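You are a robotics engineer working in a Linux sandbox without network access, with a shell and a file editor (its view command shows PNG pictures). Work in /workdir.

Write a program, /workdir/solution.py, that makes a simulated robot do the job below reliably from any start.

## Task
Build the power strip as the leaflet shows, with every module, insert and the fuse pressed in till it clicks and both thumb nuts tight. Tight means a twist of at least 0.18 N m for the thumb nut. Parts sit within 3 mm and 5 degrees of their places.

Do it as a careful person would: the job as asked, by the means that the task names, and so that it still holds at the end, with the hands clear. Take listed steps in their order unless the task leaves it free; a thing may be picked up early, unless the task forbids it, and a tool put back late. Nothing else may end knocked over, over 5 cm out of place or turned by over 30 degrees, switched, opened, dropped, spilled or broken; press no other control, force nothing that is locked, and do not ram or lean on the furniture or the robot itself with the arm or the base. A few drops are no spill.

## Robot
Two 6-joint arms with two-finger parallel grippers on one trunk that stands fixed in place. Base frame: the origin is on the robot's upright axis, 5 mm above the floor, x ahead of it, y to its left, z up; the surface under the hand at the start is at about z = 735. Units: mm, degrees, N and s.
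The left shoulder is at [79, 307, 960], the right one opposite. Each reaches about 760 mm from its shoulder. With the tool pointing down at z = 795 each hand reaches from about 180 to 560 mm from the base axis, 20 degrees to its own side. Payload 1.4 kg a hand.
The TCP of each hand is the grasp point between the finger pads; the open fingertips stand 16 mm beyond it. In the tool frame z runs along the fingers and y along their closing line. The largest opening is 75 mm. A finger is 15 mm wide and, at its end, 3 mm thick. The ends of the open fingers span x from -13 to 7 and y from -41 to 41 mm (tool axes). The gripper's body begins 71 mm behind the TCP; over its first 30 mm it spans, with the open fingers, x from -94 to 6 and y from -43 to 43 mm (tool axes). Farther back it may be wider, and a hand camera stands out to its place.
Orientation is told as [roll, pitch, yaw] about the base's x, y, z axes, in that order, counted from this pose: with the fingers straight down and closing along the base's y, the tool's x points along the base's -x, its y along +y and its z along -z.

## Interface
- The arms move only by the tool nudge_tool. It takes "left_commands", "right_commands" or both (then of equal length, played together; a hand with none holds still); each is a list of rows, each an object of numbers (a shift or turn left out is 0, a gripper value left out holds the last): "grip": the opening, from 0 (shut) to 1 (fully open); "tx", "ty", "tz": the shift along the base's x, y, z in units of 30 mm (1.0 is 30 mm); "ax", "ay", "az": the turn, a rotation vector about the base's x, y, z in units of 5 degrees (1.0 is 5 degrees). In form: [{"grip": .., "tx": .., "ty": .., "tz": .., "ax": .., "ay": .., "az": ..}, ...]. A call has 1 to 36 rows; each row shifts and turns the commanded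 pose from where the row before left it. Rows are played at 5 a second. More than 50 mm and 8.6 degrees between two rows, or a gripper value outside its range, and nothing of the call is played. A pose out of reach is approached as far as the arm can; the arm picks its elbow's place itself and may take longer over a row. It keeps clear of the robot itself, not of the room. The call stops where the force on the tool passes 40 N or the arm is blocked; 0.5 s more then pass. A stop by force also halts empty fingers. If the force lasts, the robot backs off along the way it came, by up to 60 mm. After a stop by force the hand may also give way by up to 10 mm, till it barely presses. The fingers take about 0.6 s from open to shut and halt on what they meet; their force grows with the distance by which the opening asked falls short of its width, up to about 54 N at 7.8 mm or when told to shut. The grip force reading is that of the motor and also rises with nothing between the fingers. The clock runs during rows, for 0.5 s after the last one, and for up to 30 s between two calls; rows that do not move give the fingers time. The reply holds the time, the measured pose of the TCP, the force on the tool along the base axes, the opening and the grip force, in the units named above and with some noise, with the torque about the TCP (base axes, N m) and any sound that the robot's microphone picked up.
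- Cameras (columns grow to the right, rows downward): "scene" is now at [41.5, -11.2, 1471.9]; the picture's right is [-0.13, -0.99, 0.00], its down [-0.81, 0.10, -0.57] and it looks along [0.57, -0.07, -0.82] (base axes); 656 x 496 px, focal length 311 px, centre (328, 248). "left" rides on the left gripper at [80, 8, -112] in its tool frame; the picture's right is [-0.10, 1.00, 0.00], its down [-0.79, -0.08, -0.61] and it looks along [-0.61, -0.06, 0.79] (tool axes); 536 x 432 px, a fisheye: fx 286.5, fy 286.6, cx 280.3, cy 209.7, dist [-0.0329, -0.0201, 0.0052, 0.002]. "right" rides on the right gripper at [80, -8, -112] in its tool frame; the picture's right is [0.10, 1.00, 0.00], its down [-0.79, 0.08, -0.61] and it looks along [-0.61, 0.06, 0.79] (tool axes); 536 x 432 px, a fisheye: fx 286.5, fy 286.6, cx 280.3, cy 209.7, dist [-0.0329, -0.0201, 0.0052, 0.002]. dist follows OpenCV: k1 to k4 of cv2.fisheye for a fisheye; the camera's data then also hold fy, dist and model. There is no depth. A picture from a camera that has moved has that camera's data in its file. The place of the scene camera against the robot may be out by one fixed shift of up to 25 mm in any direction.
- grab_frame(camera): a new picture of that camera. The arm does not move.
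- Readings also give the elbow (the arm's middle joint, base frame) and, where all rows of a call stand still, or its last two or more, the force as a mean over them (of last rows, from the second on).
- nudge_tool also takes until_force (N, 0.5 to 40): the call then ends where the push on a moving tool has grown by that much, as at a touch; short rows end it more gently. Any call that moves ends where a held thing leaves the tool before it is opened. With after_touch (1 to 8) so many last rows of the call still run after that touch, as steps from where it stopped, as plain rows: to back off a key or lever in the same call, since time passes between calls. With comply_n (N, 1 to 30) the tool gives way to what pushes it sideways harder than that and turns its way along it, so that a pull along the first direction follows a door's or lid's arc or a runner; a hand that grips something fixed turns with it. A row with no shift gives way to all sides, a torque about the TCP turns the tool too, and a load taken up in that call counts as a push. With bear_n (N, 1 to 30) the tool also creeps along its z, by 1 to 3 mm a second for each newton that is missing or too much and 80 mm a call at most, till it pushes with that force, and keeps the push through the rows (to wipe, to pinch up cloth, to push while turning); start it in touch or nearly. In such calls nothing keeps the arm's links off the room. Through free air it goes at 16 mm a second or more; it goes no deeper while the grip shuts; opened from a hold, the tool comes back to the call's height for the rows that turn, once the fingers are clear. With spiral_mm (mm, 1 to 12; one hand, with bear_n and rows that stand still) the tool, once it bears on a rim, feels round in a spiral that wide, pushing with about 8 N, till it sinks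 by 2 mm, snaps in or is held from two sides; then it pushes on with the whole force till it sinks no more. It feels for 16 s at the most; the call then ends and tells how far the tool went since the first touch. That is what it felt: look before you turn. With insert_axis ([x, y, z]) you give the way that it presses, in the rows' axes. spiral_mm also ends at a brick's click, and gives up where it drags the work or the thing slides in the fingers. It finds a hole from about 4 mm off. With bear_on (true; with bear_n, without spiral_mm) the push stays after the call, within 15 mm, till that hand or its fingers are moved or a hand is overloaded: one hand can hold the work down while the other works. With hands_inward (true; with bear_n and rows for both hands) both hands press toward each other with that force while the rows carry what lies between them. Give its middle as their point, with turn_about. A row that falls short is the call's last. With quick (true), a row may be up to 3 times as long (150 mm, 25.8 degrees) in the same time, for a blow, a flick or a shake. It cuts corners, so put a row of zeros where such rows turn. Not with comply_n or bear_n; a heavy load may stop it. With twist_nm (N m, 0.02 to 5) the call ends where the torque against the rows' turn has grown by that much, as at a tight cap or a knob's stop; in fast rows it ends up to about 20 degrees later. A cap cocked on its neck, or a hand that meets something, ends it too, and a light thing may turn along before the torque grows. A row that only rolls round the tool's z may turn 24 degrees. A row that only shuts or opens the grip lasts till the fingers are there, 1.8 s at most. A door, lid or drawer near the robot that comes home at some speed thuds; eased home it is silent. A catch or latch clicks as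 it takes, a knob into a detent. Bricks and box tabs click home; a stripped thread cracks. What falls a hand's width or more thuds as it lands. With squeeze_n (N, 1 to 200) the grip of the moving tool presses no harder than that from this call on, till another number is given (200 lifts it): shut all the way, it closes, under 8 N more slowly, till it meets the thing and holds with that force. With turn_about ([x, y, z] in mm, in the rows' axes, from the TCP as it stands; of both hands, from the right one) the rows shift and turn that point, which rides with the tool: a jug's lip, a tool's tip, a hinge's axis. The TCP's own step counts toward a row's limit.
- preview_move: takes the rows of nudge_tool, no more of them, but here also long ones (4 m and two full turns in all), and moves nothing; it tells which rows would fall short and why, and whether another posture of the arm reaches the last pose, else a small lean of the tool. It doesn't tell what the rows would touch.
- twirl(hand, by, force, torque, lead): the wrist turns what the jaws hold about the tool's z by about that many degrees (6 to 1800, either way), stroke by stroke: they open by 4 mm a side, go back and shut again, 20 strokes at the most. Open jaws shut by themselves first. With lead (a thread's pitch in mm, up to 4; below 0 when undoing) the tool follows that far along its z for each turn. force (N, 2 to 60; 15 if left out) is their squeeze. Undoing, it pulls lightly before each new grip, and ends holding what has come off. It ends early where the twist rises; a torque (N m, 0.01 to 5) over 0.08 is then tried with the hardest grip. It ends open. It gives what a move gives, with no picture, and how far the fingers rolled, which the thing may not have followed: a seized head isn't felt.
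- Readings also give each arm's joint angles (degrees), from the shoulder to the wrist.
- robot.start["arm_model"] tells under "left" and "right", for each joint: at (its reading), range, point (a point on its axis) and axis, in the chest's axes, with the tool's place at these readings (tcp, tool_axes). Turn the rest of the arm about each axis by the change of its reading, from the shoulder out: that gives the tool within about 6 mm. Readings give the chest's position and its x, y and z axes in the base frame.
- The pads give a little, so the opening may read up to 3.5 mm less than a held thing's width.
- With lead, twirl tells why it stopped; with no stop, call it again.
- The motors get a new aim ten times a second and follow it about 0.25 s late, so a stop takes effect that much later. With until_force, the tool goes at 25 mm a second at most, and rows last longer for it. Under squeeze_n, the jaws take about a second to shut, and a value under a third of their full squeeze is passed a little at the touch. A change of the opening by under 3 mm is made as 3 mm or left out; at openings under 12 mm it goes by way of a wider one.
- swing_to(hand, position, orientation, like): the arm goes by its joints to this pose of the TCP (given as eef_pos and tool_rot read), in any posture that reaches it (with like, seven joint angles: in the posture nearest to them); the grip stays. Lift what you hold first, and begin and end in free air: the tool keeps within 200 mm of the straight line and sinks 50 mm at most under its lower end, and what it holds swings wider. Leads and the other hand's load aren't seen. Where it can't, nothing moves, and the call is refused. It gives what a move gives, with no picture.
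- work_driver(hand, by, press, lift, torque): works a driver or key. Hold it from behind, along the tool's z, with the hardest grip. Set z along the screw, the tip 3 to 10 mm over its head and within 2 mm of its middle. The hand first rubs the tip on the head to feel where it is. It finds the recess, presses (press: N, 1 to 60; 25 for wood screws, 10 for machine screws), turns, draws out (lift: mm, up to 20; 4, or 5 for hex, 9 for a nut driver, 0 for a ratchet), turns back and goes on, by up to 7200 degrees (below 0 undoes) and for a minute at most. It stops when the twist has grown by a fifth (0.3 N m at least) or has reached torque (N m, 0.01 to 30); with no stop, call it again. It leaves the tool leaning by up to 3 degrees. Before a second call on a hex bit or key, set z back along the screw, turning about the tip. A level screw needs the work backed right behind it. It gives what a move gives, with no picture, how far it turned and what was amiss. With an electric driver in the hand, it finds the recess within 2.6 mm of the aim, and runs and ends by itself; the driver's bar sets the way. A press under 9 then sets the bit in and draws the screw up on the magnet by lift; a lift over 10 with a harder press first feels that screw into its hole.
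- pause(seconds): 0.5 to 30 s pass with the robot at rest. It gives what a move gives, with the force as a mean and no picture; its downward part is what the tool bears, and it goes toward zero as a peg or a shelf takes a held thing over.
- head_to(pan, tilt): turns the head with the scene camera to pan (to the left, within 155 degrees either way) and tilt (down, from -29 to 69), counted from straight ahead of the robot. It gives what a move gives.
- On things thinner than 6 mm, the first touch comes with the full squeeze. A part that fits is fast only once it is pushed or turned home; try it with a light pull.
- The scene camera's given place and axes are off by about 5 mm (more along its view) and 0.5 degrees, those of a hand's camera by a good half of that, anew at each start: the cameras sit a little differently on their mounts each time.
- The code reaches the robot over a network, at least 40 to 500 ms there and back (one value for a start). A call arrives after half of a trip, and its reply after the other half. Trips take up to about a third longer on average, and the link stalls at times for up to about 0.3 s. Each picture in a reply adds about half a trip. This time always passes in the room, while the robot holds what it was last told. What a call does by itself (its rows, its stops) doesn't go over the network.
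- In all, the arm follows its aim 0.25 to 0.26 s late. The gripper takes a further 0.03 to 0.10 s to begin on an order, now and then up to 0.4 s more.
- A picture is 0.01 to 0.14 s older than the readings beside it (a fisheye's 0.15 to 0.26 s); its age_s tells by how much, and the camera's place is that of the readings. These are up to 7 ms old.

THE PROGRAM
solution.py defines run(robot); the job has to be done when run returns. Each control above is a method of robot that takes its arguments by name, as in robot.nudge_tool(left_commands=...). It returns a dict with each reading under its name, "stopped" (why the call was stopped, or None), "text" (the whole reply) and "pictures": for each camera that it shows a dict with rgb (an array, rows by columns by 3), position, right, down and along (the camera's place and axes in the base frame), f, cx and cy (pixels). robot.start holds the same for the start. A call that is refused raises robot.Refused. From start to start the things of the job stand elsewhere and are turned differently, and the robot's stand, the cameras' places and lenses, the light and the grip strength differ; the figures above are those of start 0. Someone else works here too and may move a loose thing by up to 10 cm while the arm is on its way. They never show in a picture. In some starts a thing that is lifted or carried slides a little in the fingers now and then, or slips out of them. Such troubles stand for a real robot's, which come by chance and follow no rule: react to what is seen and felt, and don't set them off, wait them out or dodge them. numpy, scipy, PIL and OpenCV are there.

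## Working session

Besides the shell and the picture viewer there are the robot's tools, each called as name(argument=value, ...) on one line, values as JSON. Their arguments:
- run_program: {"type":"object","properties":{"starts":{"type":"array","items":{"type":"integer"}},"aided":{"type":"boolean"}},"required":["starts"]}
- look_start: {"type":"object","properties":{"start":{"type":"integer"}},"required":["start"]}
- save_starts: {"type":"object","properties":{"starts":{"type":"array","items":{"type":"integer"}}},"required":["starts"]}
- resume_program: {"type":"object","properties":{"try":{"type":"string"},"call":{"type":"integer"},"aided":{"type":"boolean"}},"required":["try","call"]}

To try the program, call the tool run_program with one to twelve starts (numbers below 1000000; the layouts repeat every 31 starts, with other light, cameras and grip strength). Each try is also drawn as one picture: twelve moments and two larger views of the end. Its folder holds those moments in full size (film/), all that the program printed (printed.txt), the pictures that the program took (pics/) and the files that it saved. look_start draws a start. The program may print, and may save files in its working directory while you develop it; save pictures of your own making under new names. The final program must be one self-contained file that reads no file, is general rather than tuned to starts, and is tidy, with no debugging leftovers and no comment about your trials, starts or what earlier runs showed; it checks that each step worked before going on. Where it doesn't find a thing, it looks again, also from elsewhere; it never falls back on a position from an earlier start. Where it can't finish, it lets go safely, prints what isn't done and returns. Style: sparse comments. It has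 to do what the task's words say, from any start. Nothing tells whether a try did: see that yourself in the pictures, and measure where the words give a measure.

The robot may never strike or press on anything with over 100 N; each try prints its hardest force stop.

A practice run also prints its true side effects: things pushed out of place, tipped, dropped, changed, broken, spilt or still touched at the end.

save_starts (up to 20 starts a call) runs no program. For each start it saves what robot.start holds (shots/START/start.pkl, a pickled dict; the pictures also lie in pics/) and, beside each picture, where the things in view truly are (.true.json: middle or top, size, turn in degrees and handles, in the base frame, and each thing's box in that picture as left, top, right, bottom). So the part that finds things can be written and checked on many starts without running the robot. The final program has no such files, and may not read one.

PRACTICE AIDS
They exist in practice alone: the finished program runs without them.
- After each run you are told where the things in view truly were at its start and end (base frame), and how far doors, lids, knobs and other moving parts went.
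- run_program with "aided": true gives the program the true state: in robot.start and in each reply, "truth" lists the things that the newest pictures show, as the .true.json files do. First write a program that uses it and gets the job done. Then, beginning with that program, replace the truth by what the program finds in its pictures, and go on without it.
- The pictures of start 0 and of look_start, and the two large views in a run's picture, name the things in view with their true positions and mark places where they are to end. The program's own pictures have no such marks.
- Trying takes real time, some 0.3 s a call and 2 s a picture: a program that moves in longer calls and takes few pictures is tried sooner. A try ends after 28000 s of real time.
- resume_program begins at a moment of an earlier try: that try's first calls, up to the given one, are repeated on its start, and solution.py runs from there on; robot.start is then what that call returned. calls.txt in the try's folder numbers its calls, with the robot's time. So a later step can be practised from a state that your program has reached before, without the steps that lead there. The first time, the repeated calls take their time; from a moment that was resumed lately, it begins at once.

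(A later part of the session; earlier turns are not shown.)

```bash
cd /workdir && wc -l src/*.py dev/*.py && cat src/a_geom.py src/b_shapes.py src/c_parts.py
```

```text
    86 src/a_geom.py
   142 src/b_shapes.py
    85 src/c_parts.py
   232 src/d_vision.py
   141 src/e_arm.py
   210 src/f_belief.py
   128 src/g_find.py
   156 src/h_plan.py
   146 src/i_rig.py
   149 src/k_job.py
  1623 dev/built.py
    51 dev/e5.py
    11 dev/ekf3.py
    97 dev/harness.py
    13 dev/lg.py
    52 dev/lib.py
    17 dev/mont.py
     5 dev/mv.py
    44 dev/nls.py
    25 dev/nls2.py
    41 dev/pfit.py
    33 dev/pl1.py
     7 dev/px.py
    12 dev/sh.py
     8 dev/shp.py
    12 dev/sv.py
    18 dev/sv1.py
     8 dev/truth.py
  3552 total
"""Builds the modular power strip with two soft arms, guided by fitting part models to the pictures."""
import contextlib
import itertools
from dataclasses import dataclass

import cv2
import numpy as np
from scipy import ndimage
from scipy.linalg import block_diag
from scipy.spatial import ConvexHull
from scipy.spatial.transform import Rotation

# ---------------------------------------------------------------- geometry (mm, degrees, 4x4 poses)

UP = np.array([0.0, 0.0, 1.0])
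norm = np.linalg.norm


def unit(v):
    v = np.asarray(v, float)
    return v / np.maximum(norm(v, axis=-1, keepdims=True), 1e-12)


def shift(*p):
    p = np.asarray(p[0] if len(p) == 1 else p, float)
    T = np.zeros(p.shape[:-1] + (4, 4)) + np.eye(4)
    T[..., :3, 3] = p
    return T


def turn(axis, angle):
    c, s = np.cos(np.radians(angle)), np.sin(np.radians(angle))
    i, j = (axis + 1) % 3, (axis + 2) % 3
    T = np.zeros(np.shape(angle) + (4, 4)) + np.eye(4)
    T[..., i, i], T[..., i, j], T[..., j, i], T[..., j, j] = c, -s, s, c
    return T


def inv(T):
    out = np.eye(4)
    out[:3, :3] = T[:3, :3].T
    out[:3, 3] = -T[:3, :3].T @ T[:3, 3]
    return out


def apply(T, points):
    return np.asarray(points, float) @ T[:3, :3].T + T[:3, 3]


def moved(T, step, about=None):
    """T shifted by step[:3] and turned by the rotation vector step[3:] about a point, by default its origin."""
    about = T[:3, 3] if about is None else about
    R = Rotation.from_rotvec(step[3:6], degrees=True).as_matrix()
    out = np.eye(4)
    out[:3, :3] = R @ T[:3, :3]
    out[:3, 3] = R @ (T[:3, 3] - about) + about + step[:3]
    return out


def offset(A, B):
    """The step that takes pose A to pose B."""
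    spin = Rotation.from_matrix(B[:3, :3] @ A[:3, :3].T).as_rotvec(degrees=True)
    return np.r_[B[:3, 3] - A[:3, 3], spin]


def carried(J, origin, point):
    """Turns the derivatives of a pose at its origin into those at a point that rides with it."""
    return np.r_[J[:3] + np.radians(np.cross(J[3:], point - origin, axis=0)), J[3:]]


def raised(T, height):
    return shift(0, 0, height) @ T


def angle(a, b):
    return np.degrees(np.arccos(np.clip(unit(a) @ unit(b), -1, 1)))


def bearing(v):
    return np.degrees(np.arctan2(v[1], v[0]))


def wrap(a, period=360):
    return (a + period / 2) % period - period / 2


# ---------------------------------------------------------------- shapes

# Rough colours under a light in which the table is grey 130. None: the brightness can't be foreseen.
PAINT = {
    "table": (130, 130, 130), "black": (36, 36, 38), "hole": (14, 14, 14), "dark": (48, 48, 50),
    "copper": (150, 90, 45), "stripe": (135, 115, 25), "white": (150, 150, 152), "red": (140, 35, 35),
    "grey": (82, 85, 92), "beige": (145, 130, 105), "label": (45, 40, 80), "green": (35, 85, 50),
    "blue": (35, 70, 135), "yellow": (155, 120, 20), "orange": (160, 72, 15), "cream": (145, 142, 128),
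    "wood": (140, 105, 60), "finger": (40, 40, 40), "metal": None,
}
PAINT_NAMES = list(PAINT)
PAINT_RGB = np.array([PAINT[name] or (130, 130, 135) for name in PAINT_NAMES], float)
FINGER, METAL = PAINT_NAMES.index("finger"), PAINT_NAMES.index("metal")


class Solid:
    """A convex body: half-spaces, at most one cylinder along z, and the holes cut from it."""

    def __init__(self, paint, planes, lines, corners, tube=None, holes=()):
        self.paint = PAINT_NAMES.index(paint)
        self.planes, self.lines, self.corners = np.array(planes, float), lines, np.array(corners, float)
        self.tube, self.holes = tube, holes
        self.middle = (self.corners.min(0) + self.corners.max(0)) / 2
        self.radius = norm(self.corners - self.middle, axis=1).max()

    def span(self, origin, rays):
        """Where the rays enter and leave, with the surface normals there."""
        normals = self.planes[:, :3]
        slope = rays @ normals.T
        slope[np.abs(slope) < 1e-9] = 1e-9
        t = (self.planes[:, 3] - normals @ origin) / slope
        enter, leave = np.where(slope < 0, t, -np.inf), np.where(slope > 0, t, np.inf)
        t0, t1, n0, n1 = enter.max(1), leave.min(1), normals[enter.argmax(1)], normals[leave.argmin(1)]
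        if self.tube:
            o, r = origin[:2] - self.tube[:2], self.tube[2]
            a, b = (rays[:, :2] ** 2).sum(1) + 1e-12, rays[:, :2] @ o
            square = b * b - a * (o @ o - r * r)
            root = np.sqrt(np.maximum(square, 0))
            for sign, ends, faces in ((-1, t0, n0), (1, t1, n1)):
                wall = (-b + sign * root) / a
                use = sign * wall < sign * ends
                ends[use] = wall[use]
                faces[use] = np.c_[(o + rays[use, :2] * wall[use, None]) / r, np.zeros(use.sum())]
            t1[square < 0] = -np.inf
        return t0, t1, n0, n1

    def hit(self, origin, rays):
        t, far, normal, _ = self.span(origin, rays)
        paint = np.full(len(rays), self.paint)
        for hole in self.holes:
            h0, h1, _, wall = hole.span(origin, rays)
            inside = (h0 <= t + 1e-3) & (t <= h1)
            t[inside], normal[inside], paint[inside] = h1[inside], -wall[inside], hole.paint
        t[(t > far - 1e-4) | (t < 0)] = np.inf
        return t, normal, paint

    def edges(self, eye, spacing):
        """Points and tangents along all edges and, as seen from the eye, the outline."""
        lines, found = list(self.lines), []
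        if self.tube:
            x, y, r = self.tube
            heights = self.corners[:, 2].min(), self.corners[:, 2].max()
            a = np.linspace(0, 2 * np.pi, max(12, int(2 * np.pi * r / spacing)), endpoint=False)
            for z in heights:
                found.append(np.c_[x + r * np.cos(a), y + r * np.sin(a), z + 0 * a, -np.sin(a), np.cos(a), 0 * a])
            away = np.hypot(eye[0] - x, eye[1] - y)
            for side in (-1, 1) if away > r else ():
                a = np.arctan2(eye[1] - y, eye[0] - x) + side * np.arccos(r / away)
                lines.append([np.array([x + r * np.cos(a), y + r * np.sin(a), z]) for z in heights])
        for a, b in lines:
            n = int(norm(b - a) / spacing + 0.3)
            if n:
                found.append(np.c_[a + np.outer((np.arange(n) + 0.5) / n, b - a), np.tile(unit(b - a), (n, 1))])
        for hole in self.holes:
            found += hole.edges(eye, spacing)
        return found


def box(paint, length, width, z0, z1, x=0.0, y=0.0, holes=()):
    lo, hi = np.array([x - length / 2, y - width / 2, z0]), np.array([x + length / 2, y + width / 2, z1])
    corners = np.array(list(itertools.product(*zip(lo, hi))))
    lines = [(a, b) for a, b in itertools.combinations(corners, 2) if (a != b).sum() == 1]
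    if z1 - z0 < 0.5:
        lines = [(a, b) for a, b in lines if a[2] == b[2] == z1]
    return Solid(paint, np.c_[np.r_[np.eye(3), -np.eye(3)], np.r_[hi, -lo]], lines, corners, holes=holes)


def rod(paint, diameter, z0, z1, x=0.0, y=0.0, holes=()):
    r = diameter / 2
    corners = list(itertools.product((x - r, x + r), (y - r, y + r), (z0, z1)))
    return Solid(paint, [(0, 0, 1, z1), (0, 0, -1, -z0)], [], corners, (x, y, r), holes)


def wedge(paint, corners, lines=()):
    corners = np.array(corners, float)
    planes = np.unique(ConvexHull(corners).equations.round(5), axis=0) * [1, 1, 1, -1]
    return Solid(paint, planes, [(corners[i], corners[j]) for i, j in lines], corners)


@dataclass
class Body:
    """Solids drawn at nominal size, with the scale and pose that they have in the room, and the bodies fixed to them."""
    solids: list
    pose: np.ndarray
    scale: float = 1.0
    riders: tuple = ()

    def at(self, pose):
        return Body(self.solids, pose, self.scale, [rider.at(pose @ inv(self.pose) @ rider.pose) for rider in self.riders])

    def edges(self, eye, spacing):
        points, tangents = [], []
        for body in (self, *self.riders):
            local, seen_from = inv(self.pose) @ body.pose, apply(inv(body.pose), eye) / body.scale
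            found = np.concatenate([e for solid in body.solids for e in solid.edges(seen_from, spacing / body.scale)])
            points.append(apply(local, found[:, :3] * body.scale))
            tangents.append(found[:, 3:] @ local[:3, :3].T)
        return np.concatenate(points), np.concatenate(tangents)

    def bounds(self):
        corners = np.concatenate([solid.corners for solid in self.solids]) * self.scale
        return corners.min(0), corners.max(0)


def cast(bodies, eye, rays):
    """Distance, normal, paint and body index of what each ray meets first; else the table."""
    n = len(rays)
    depth, normal, paint, owner = np.full(n, np.inf), np.tile(UP, (n, 1)), np.zeros(n, int), np.full(n, -1)
    for index, body in enumerate(piece for body in bodies for piece in (body, *body.riders)):
        origin, local = (eye - body.pose[:3, 3]) @ body.pose[:3, :3] / body.scale, rays @ body.pose[:3, :3]
        for solid in body.solids:
            to = solid.middle - origin
            near = np.flatnonzero(to @ to - np.maximum(local @ to, 0) ** 2 < solid.radius ** 2)
            if len(near):
                t, faces, paints = solid.hit(origin, local[near])
                first = t * body.scale < depth[near]
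                i = near[first]
                depth[i], paint[i], owner[i] = t[first] * body.scale, paints[first], index
                normal[i] = faces[first] @ body.pose[:3, :3].T
    return depth, normal, paint, owner


# ---------------------------------------------------------------- the kit, at nominal size
# Each part has its origin under its middle. On the strip x runs from the fuse to the data module,
# and the yellow stripe lies towards -y.

FLOOR, WALL_TOP, STUD_TOP, STUD_X, BAY = 6.0, 19.4, 54.6, 162.0, 48.0
MODULE_H, BLOCK_H, INSERT_H, FUSE_H, NUT_H, COVER_H, PLATE = 36.0, 30.0, 29.0, 32.0, 15.0, 20.7, 4.0
POCKET_X = 11.15


def module(paint, *holes):
    return [box(paint, 47, 45, 11, MODULE_H, holes=holes), box(paint, 44.8, 44.9, 0, 11)]


def mains(paint):
    return module(paint, rod(paint, 38.7, 20, MODULE_H)) + [rod("hole", 4.9, 20, 20.1, x=x) for x in (-9.6, 9.6)]


def insert(paint):
    return [box(paint, 14.6, 16.6, 0, INSERT_H, holes=[box("hole", 12, 8.8, 20, INSERT_H)])]


def drawing(x, y, slant):
    corners = [(x + u, y + v + slant * u, z) for z in (0.1, 0) for u, v in ((-59, -12), (59, -12), (59, 12), (-59, 12))]
    return wedge("dark", corners, [(0, 1), (1, 2), (2, 3), (3, 0)])


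SHAPES = {
    "channel": [box("black", 368, 75.7, 2.1, FLOOR), box("stripe", 352.7, 7.2, FLOOR, FLOOR + 0.1, y=-32.4)]
    + [box("black", 1.9, 46.4, FLOOR, 14.1, x=k * BAY) for k in range(-3, 4)]
    + [solid for s in (-1, 1) for solid in (
        box("black", 360, 2.45, FLOOR, WALL_TOP, y=24.4 * s), box("copper", 287, 4.25, FLOOR, FLOOR + 0.1, y=9 * s),
        rod("metal", 5, FLOOR, 41, x=STUD_X * s), rod("metal", 6, 41, STUD_TOP, x=STUD_X * s))],
    "cover": [solid for s in (-1, 1) for solid in (
        box("metal", 360, 2.2, 0, COVER_H, y=24.9 * s),
        box("metal", 35.5, 47.6, COVER_H - PLATE, COVER_H, x=162.25 * s,
            holes=[rod("hole", 6.9, COVER_H - PLATE, COVER_H, x=STUD_X * s)]))],
    "fuse module": module("dark", rod("hole", 12.6, 16, MODULE_H)),
    "white module": mains("white"),
    "red module": mains("red"),
    "charger": module("grey") + [solid for y in (-9.1, 9.1) for solid in (
        box("hole", 13, 5, MODULE_H, MODULE_H + 0.1, y=y), box("blue", 10.8, 1.9, MODULE_H, MODULE_H + 0.2, y=y))],
    "data module": module("beige", *(box("beige", 15.4, 17.4, 20, MODULE_H, x=POCKET_X * s) for s in (-1, 1)))
    + [box("label", 38.6, 7, MODULE_H, MODULE_H + 0.2, y=-16.1)],
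    "end block": [box("green", 30, 45, 0, BLOCK_H, holes=[rod("hole", 6.8, 0, BLOCK_H)])],
    "blue insert": insert("blue"),
    "yellow insert": insert("yellow"),
    "fuse": [rod("orange", 17.5, 20.3, 31.4), rod("cream", 12, 5.1, 20.3), rod("metal", 11.4, 0.4, 5.1)],
    "nut": [rod("dark", 24.2, 5, NUT_H, holes=[rod("hole", 6, 5, NUT_H)]), rod("dark", 13, 0, 5)],
    "leaflet": [box("metal", 420, 300, -4, 0, y=159), drawing(135.5, 71.5, 0), drawing(0, 78, -0.25),
                drawing(-134, 197, -0.25), rod("dark", 22, 0, 0.1, x=-121, y=133)],
}
UNSCALED, ROUND = ("fingers", "leaflet"), ("fuse", "nut")
LEAFLET_LEAN = 60


def extent(kind):
    return np.ptp(Body(SHAPES[kind], np.eye(4)).bounds(), axis=0)


def twins(kind):
    """The turns that leave a part as it is."""
    return turn(2, np.arange(0, 360, 15 if kind in ROUND else 360 if kind in ("data module", "channel") else 180))


def rests(kind, scale):
    """The ways in which a part can lie with its middle over the origin: upright, on its sides, upside down."""
    if kind in ("channel", "cover"):
        return [np.eye(4)]
    sides = [turn(1, 81 if kind == "fuse" else 90)] + ([] if kind in ROUND else [turn(0, 90), turn(1, -90), turn(0, -90)])
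    corners = np.concatenate([solid.corners for solid in SHAPES[kind]]) * scale
    poses = [tilt @ shift(0, 0, -extent(kind)[2] * scale / 2) for tilt in (np.eye(4), *sides, turn(1, 180))]
    return [raised(pose, -apply(pose, corners)[:, 2].min()) for pose in poses]


def finger_solids(gap):
    """The gripper as its own camera sees it, in the tool frame."""
    tip = [(7, 0, 16), (7, 2.5, 16), (-5, 0, 16), (-5, 2.5, 16), (7, 0.3, -9), (7, 7, -9), (-26, 0.3, -9), (-26, 7, -9)]
    root = tip[4:] + [(7, 27, -51), (7, 27, -71), (7, 3, -71), (-60, 1, -49), (-94, 1, -62), (-94, 27, -62), (-94, 1, -71)]
    solids = [wedge("finger", list(itertools.product((-94, 8), (-45, 45), (-200, -63))))]
    for s in (-1, 1):
        for corners, lines in ((tip, [(0, 1), (0, 2), (1, 5), (2, 6)]), (root, [])):
            solids.append(wedge("finger", [(x, s * (gap / 2 + y), z) for x, y, z in corners], lines))
    return solids
```

```bash
cd /workdir && cat src/h_plan.py src/i_rig.py
```

```text
# ---------------------------------------------------------------- planning of grasps and regrasps

HOVER = 45.0        # height from which a hand looks and comes straight down
SPARE = 16.0        # by how much the open fingers are wider than what they take
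BITE = 4.5          # how far the fingertips reach past the point that they hold
MOST_FORCE = 32.0
GRIP_HEIGHT = {"end block": 22, "blue insert": 21, "yellow insert": 21, "fuse": 26.5, "nut": 9.5, "cover": 10}


def grasps(kind, scale):
    """Tool poses in the part's frame, with the width between the fingers and a cost for holding it badly."""
    size, height = extent(kind) * scale, GRIP_HEIGHT.get(kind, 26) * scale
    axes = [(np.eye(4), size[1], 0), (turn(2, 90), size[0], 0.5), (turn(0, 90), size[2], 2)]
    holds = [((0, 0, height), (0, 0, 16 - BITE), 0), ((0, 0, height), (3, 0, 16 - BITE), 0.5)]
    if kind == "cover":
        holds = [((x, 0, height), holds[0][1], abs(x) / 25) for x in (0, -25, 25, -50, 50, -75, 75)]
    elif size[1] > 30:
        holds.append(((0, 0, height - 4), (0, 0, 22), 2))
    found = [(shift(spot) @ frame @ turn(2, flip) @ turn(1, tilt) @ DOWN @ shift(-np.array(pad)), width, cost + extra)
             for frame, width, cost in axes[:1 if kind in (*ROUND, "cover") else 3] for spot, pad, extra in holds
             for flip in (0, 180) for tilt in range(-180, 180, 6)]
    return [np.array(column) for column in zip(*found)]


def hand_points():
    """Points on the hand's skin for shut fingers; for each, which way it moves as they open."""
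    points = []
    for z in (16, 13, 9, 5, 0, -5, -11, -18, -26, -34, -42, -50, -63):
        back, thick = np.interp(z, (-50, -33, 16), (-94, -54, -6)), np.interp(z, (-50, -9, 16), (30, 7, 2.5))
        for side in (-1, 1):
            points += [(x, side * (thick + SPARE / 2), z, side) for x in np.linspace(back, 7, 3 + int((7 - back) / 25))]
            points += [(x, side * y, z, side) for x in (back, 7) for y in (0, thick / 2 + SPARE / 4)]
    points += [(x, y, -63, 0) for x in (-94, -60, -26, 7) for y in (-40, -13, 13, 40)]
    points += [(x, y, z, 0) for x, z in ((86, -106), (99, -120), (86, -134), (45, -118)) for y in (-20, 20)]
    points += [(-44 + r * np.cos(a), r * np.sin(a), z, 0) for r, z in ((45, -90), (32, -125), (50, -166), (45, -210))
               for a in np.arange(8) * np.pi / 4]
    return np.array(points)


HAND = hand_points()


class Relief:
    """The heights of all that stands on the table, swollen by several margins."""
    CORNER, CELLS, CELL, MARGINS = np.array([-100, -900]), (550, 900), 2.0, (1, 4, 8, 14)

    def __init__(self, table, lumps):
        """Each lump is a set of points whose hull reaches down to the table."""
        self.table, heights = table, np.full(self.CELLS, table - 99, np.float32)
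        beam = np.array([(x, y, 890) for x in (-100, 146) for y in (-900, 900)])
        bases = [shoulder(side) + 60 * turn(2, np.arange(0, 360, 30))[:, :3, 0] + 90 * UP for side in (-1, 1)]
        for lump in sorted([beam, *bases, *lumps], key=lambda points: points[:, 2].max()):
            hull = cv2.convexHull(((lump[:, :2] - self.CORNER) / self.CELL * 16)[:, ::-1].astype(np.int32))
            cv2.fillConvexPoly(heights, hull, float(lump[:, 2].max()), shift=4)
        discs = [cv2.getStructuringElement(cv2.MORPH_ELLIPSE, (int(m / self.CELL) * 2 + 1,) * 2) for m in self.MARGINS]
        self.maps = np.stack([cv2.dilate(heights, disc) + m for disc, m in zip(discs, self.MARGINS)], -1)
        self.room = cv2.distanceTransform((heights < table).astype(np.uint8), cv2.DIST_L2, 5) * self.CELL

    def cell(self, points):
        index = np.clip(np.round((points[..., :2] - self.CORNER) / self.CELL).astype(int), 0, np.array(self.CELLS) - 1)
        return index[..., 0], index[..., 1]

    def clearance(self, tools, points):
        """How high a set of points that rides with the tool stays over everything, at each tool pose."""
        points = points @ tools[:, :3, :3].transpose(0, 2, 1) + tools[:, None, :3, 3]
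        return (points[..., 2] - np.maximum(self.maps[self.cell(points)][..., -1], self.table + self.MARGINS[-1])).min(1)

    def crowding(self, tools, widths):
        """A cost for how near the hand comes to things at each tool pose; infinite where it would touch."""
        points = HAND[:, :3] @ tools[:, :3, :3].transpose(0, 2, 1) + tools[:, None, :3, 3]
        points += (np.reshape(widths, (-1, 1)) / 2 * HAND[:, 3])[..., None] * tools[:, None, :3, 1]
        broken, tip = (points[..., 2:] < self.maps[self.cell(points)]).sum(-1), HAND[:, 2] > -30
        over = points[..., 2] - self.table
        cost = np.array([0, 0.05, 0.3, 1.2, np.inf])[broken[:, tip].max(1)]
        cost += np.array([0, 0.7, 3, np.inf, np.inf])[broken[:, ~tip].max(1)]
        return cost + pinch(over[:, tip].min(1), 1.2, 3) / 3 + pinch(over[:, ~tip].min(1), 5, 15)


def pinch(room, least, ample):
    """A cost that grows as some room shrinks from ample to the least that will do."""
    return np.where(room < least, np.inf, 3 * np.clip((ample - room) / (ample - least), 0, 1) ** 2)


@dataclass
class Move:
    arm: Arm
    grasp: np.ndarray    # the tool's pose in the part's frame
    width: float
    target: np.ndarray   # where the part goes
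    final: bool
    cost: float


class Planner:
    def __init__(self, belief, arms, relief):
        self.belief, self.arms, self.relief = belief, arms, relief

    def effort(self, arm, tools, widths, force=0.0):
        """A cost for working at each tool pose, coming from above and pressing down; infinite where it can't be."""
        q, above = (inverse(arm.side, raised(tools, height)) for height in (0, HOVER))
        lean = np.degrees(np.arccos(np.clip(-tools[:, 2, 2], -1, 1)))
        cost = (lean / 45) ** 2 + (q[:, 4] / 70) ** 2 + (q[:, 5] / 200) ** 2 + pinch(q[:, 2], 0, 70)
        cost += pinch(room_of(q), 1, 12) / 2 + pinch(room_of(above), -1, 4) / 3
        for i in np.array_split(np.flatnonzero(cost < np.inf), 1 + len(cost) // 2000):
            cost[i] += self.relief.crowding(tools[i], np.broadcast_to(widths, len(cost))[i])
            i = i[cost[i] < np.inf]
            read = self.belief.readings(arm, q[i], rounds=2)
            cost[i] += pinch(room_of(read), 2.5, 12) / 2 + pinch(room_of(read + above[i] - q[i]), -2, 4) / 3
            if force:
                cost[i] += pinch(room_of(read + strain(arm.side, q[i], 12 * UP, -force * UP)), -1, 4)
        return cost

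    def chart(self, poses, holds, widths, force=0.0):
        """The effort for each pose of a part, each arm and each grasp."""
        costs = np.full((len(poses), len(self.arms), len(holds)), np.inf, np.float32)
        ups = np.array(poses)[:, 2, :3]
        i, j = np.nonzero((np.abs(ups @ holds[:, :3, 1].T) < 0.12) & (ups @ holds[:, :3, 2].T < -0.42))
        for k, arm in enumerate(self.arms):
            costs[i, k, j] = self.effort(arm, np.array(poses)[i] @ holds[j], widths[j], force)
        return costs

    def first_move(self, part, goal, force, spots, banned=()):
        """The first of the moves that best take a part to its goal, by way of free spots if need be."""
        kind, scale, pose = part.kind, self.belief.scale, self.belief.pose(part)
        holds, widths, flaws = grasps(kind, scale)
        spins = twins(kind) if kind in ROUND else np.eye(4)[None]
        picks, targets = self.chart(pose @ spins, holds, widths), goal @ twins(kind)
        for arm, tool in banned:
            alike = np.einsum("ijab,ab->ij", (pose @ spins[:, None] @ holds)[..., :3, :3], tool[:3, :3]) > 2.985
            picks[:, self.arms.index(arm)][alike] += 8
        places = self.chart(targets, holds, widths, force)
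        to_go = np.zeros(len(targets))
        toll = flaws + 5
        if (picks.min(0) + places.min(0) + toll).min() > 11:
            lying = rests(kind, scale)
            lean = angle(pose[2, :3], UP)
            ways = [rest for rest in lying if lean > 135 or min(angle(rest[2, :3], up) for up in (UP, pose[2, :3])) < 20]
            yaws = turn(2, np.arange(0, 360, 15))
            stages = np.array([shift(*spot, self.belief.table) @ yaws @ rest for rest in ways for spot in spots]).reshape(-1, 4, 4)
            staged = self.chart(stages, holds, widths)
            risk = pinch(self.relief.room[self.relief.cell(stages[:, :3, 3])], 0, 70) + (kind == "fuse") * stages[:, 2, 2] * 4
            targets, places = np.r_[targets, stages], np.r_[places, staged]
            to_go = np.r_[to_go, np.full(len(stages), np.inf)]
            for _ in range(4):
                left = (staged + toll + (places + to_go[:, None, None]).min(0)).min((1, 2)).reshape(-1, len(yaws))
                free = (kind in ROUND) & (np.abs(stages[::len(yaws), 2, 2:3]) > 0.9)
                to_go[len(to_go) - len(stages):] = np.where(free, left.min(1, keepdims=True), left).ravel() + risk
        onward = places + to_go[:, None, None]
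        total = picks + toll + onward.min(0)
        spin, arm, hold = np.unravel_index(total.argmin(), total.shape)
        target = onward[:, arm, hold].argmin()
        if total.min() < np.inf:
            return Move(self.arms[arm], spins[spin] @ holds[hold], widths[hold], targets[target] @ inv(spins[spin]),
                        to_go[target] == 0, total.min())


# ---------------------------------------------------------------- moving and looking

RUN_UP = np.array([0.3, 0.5, 0.6, 0.7, 0.45, 0.45])    # degrees that each joint has to slide to arrive exactly


class Rig:
    """Moves the hands and what they hold to true poses, and keeps the belief up to date."""

    def __init__(self, robot):
        self.robot, self.arms = robot, [Arm(robot, name) for name in ("left", "right")]
        self.belief, self.channel = Belief(robot.start, self.arms), Part("channel")
        self.clutter, self.tabletop, self.parked = [], None, set()

    def tool(self, arm):
        return self.belief.tool(arm)[0]

    def load(self, arm):
        return next((part for part in self.belief.parts if part.carrier is arm), None)

    def relief(self, *without):
        lumps = list(self.clutter)
        for part in self.belief.parts:
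            body = self.belief.body(part)
            if part.kind == "leaflet":
                lumps += [apply(body.pose, [(x, y + up, z) for x in (-215, 215) for up, z in ((0, 5), (40, -40))])
                          for y in range(0, 320, 15)]
            elif part not in without and part.carrier not in self.arms:
                lumps += [apply(body.pose, solid.corners * body.scale) for solid in body.solids]
        return Relief(self.belief.table, lumps)

    def bulk(self, arm, gap=OPEN):
        """Points on a hand and its load, in the tool frame."""
        points, load = HAND[:, :3] + np.outer(HAND[:, 3], [0, gap / 2, 0]), self.load(arm)
        if load:
            lattice = [np.linspace(lo, hi, 2 + int((hi - lo) / 25)) for lo, hi in zip(*self.belief.body(load).bounds())]
            points = np.r_[points, apply(load.local, list(itertools.product(*lattice)))]
        return points

    def park(self, arm):
        if arm not in self.parked:
            self.cross(arm, inverse(arm.side, shift(250, 480 * arm.side, 980) @ turn(2, 40 * arm.side) @ DOWN))
            self.parked.add(arm)

    def travel(self, arm, tool, **options):
        self.park(self.arms[arm is self.arms[0]])
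        self.parked.discard(arm)
        self.cross(arm, self.belief.joints(arm, tool), **options)

    def cross(self, arm, goal, **options):
        """Takes the joints to a goal in three legs: up, across and down, as high as it takes to clear everything."""
        relief, bulk = self.relief(), self.bulk(arm, max(arm.gap, options.get("gap", 0)))

        def stations(q):
            rises = [inverse(arm.side, raised(frames(arm.side, q)[-1], height)) for height in (0, 30, 60, 100, 150)]
            lifts = [q + lift * np.array([0, -1, fold, 0, 0, 0]) for lift in (8, 16, 26, 40) for fold in (0, 0.6)]
            return np.clip(rises + lifts, LOWEST, HIGHEST)

        def rows(a, b):
            return np.abs((b - a) / [5, 5, 5, 7, 7, 7]).max()

        def danger(a, b, wanted):
            path = np.linspace(a, b, 2 + int(2 * rows(a, b)))
            tools = frames(arm.side, path + self.belief.error(arm, path)[0])[-1]
            lack = np.clip(wanted - relief.clearance(tools, bulk), 0, wanted + 25) / 10
            return (lack ** 3).mean() * rows(a, b)

        start, goal = arm.q, np.clip(goal, LOWEST, HIGHEST)
        ups, downs = ([(rows(end, q) + danger(end, q, 0), q) for q in stations(end)] for end in (start, goal))
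        best = np.inf, None
        for cost, a, b in sorted(((up + down + rows(a, b), a, b) for up, a in ups for down, b in downs), key=lambda way: way[0]):
            if cost < best[0]:
                best = min(best, (cost + danger(a, b, 20), (start, a, b, goal)), key=lambda way: way[0])
        legs = [np.linspace(a, b, 1 + int(rows(a, b) + 0.99))[:-1] for a, b in zip(best[1], best[1][1:])]
        arm.follow(np.concatenate([[start], np.concatenate(legs)[1:], [goal]]), **options)

    def glide(self, arm, tool, stride=8, **options):
        """Goes straight to a true tool pose."""
        here = self.tool(arm)
        arm.follow(np.array([self.belief.joints(arm, pose) for pose in (here, *line(here, tool, stride))]), **options)

    def settle(self, arm, tool, tolerances, frame=np.eye(4), tries=5, bias=0):
        """Comes down onto a pose with a short run-up, again till a frame on the tool is within these tolerances.

        Gives the bias of the aims that it has learnt."""
        goal = self.belief.joints(arm, tool)
        down = goal - self.belief.joints(arm, raised(tool, 3))
        run, lag = down + np.copysign(RUN_UP, down), np.copysign(drag(arm.side, goal), down)
        for n in range(tries):
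            if (np.abs(offset(self.tool(arm) @ frame, tool @ frame)) < tolerances).all():
                break
            arm.play(goal + bias + [-run - lag, -run - lag, lag - run, lag - run / 2, lag])
            bias = bias + (goal - self.belief.joints(arm, self.tool(arm))) * (0.35 if np.any(bias) else 0.8)
        return bias

    def bear(self, arm, tool, point, force, torque=0.0, rows=2, **options):
        """Holds a true tool pose while it pushes at a point of the tool, and twists about the vertical."""
        ahead = strain(arm.side, inverse(arm.side, tool), point, force, torque * UP)
        ahead += np.clip(3 * ahead, *np.outer([-1, 1], drag(arm.side, arm.q)))
        arm.play(np.linspace(arm.aim, self.belief.joints(arm, tool, ahead) + ahead, rows + 1)[1:], **options)

    def picture(self, arm=None):
        camera = arm.name if arm else "scene"
        view = View(self.robot.grab_frame(camera=camera)["pictures"][camera], arm)
        if arm:
            self.belief.age(arm)
        return view

    def look(self, arm, *parts):
        """Takes a picture and learns from the channel and these parts; gives those that are where they should be."""
        view = self.picture(arm)
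        self.belief.anchor(view, self.channel)
        return [part for part in parts if self.belief.verify(view, part).good]

    def viewpoint(self, arm, points, distance, tried=()):
        """A tool pose with a steep view of some points, unlike those already tried."""
        tools = np.array([turn(2, yaw) @ turn(1, tilt) @ turn(0, roll) @ DOWN for yaw in range(-180, 180, 15)
                          for tilt in range(-60, 41, 10) for roll in (-20, 0, 20)])
        eye, sight = self.belief.mounts[arm][:3, 3], unit([-0.3, 0, 1])
        middle = np.mean(points, axis=0)
        tools = shift(middle) @ tools @ shift(-eye - distance * sight)
        q, rays = inverse(arm.side, tools), (points - middle) @ tools[:, :3, :3] + distance * sight
        hidden = (np.abs(rays[..., :2] / rays[..., 2:] + [0.28, 0]) > [0.3, 0.75]).any(-1).mean(1)
        cost = 8 * (1 + tools[:, 2, :3] @ sight) + 3 * hidden + (np.abs(q - arm.q).max(1) + np.abs(q[:, 4:]).sum(1)) / 300
        cost += pinch(np.minimum(room_of(q), room_of(self.belief.readings(arm, q))), 1, 6)
        cost += pinch(q[:, 2], 0, 90) + pinch(self.relief().clearance(tools, self.bulk(arm)), 5, 30)
        for other in tried:
            cost += 2 * np.exp(np.einsum("iab,ab->i", tools[:, :3, :3], other[:3, :3]) - 3) ** 3
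        if cost.min() == np.inf:
            raise Trouble(f"the {arm.name} hand can't look at {np.round(middle)}")
        return tools[cost.argmin()]

    def calibrate(self, arm):
        """Learns an arm's flaws by looking at the whole channel, then at its nearer half, from several sides."""
        tried, found = [], 0
        while found < 7:
            if len(tried) > found + 5:
                raise Trouble(f"the {arm.name} hand doesn't see the channel")
            channel = self.belief.pose(self.channel)
            along = np.linspace(-190 if found < 3 else 0, 190, 7) * np.sign(channel[1, 0]) * arm.side
            tried.append(self.viewpoint(arm, apply(channel, np.outer(along, [1, 0, 0])), 330 - 15 * found, tried))
            self.travel(arm, tried[-1], gap=OPEN - 8 * found, rest=4)
            view = self.picture(arm)
            self.belief.measure(view, Part("fingers", np.eye(4), arm), 0.7)
            found += self.belief.anchor(view, self.channel, 0.8).good
```

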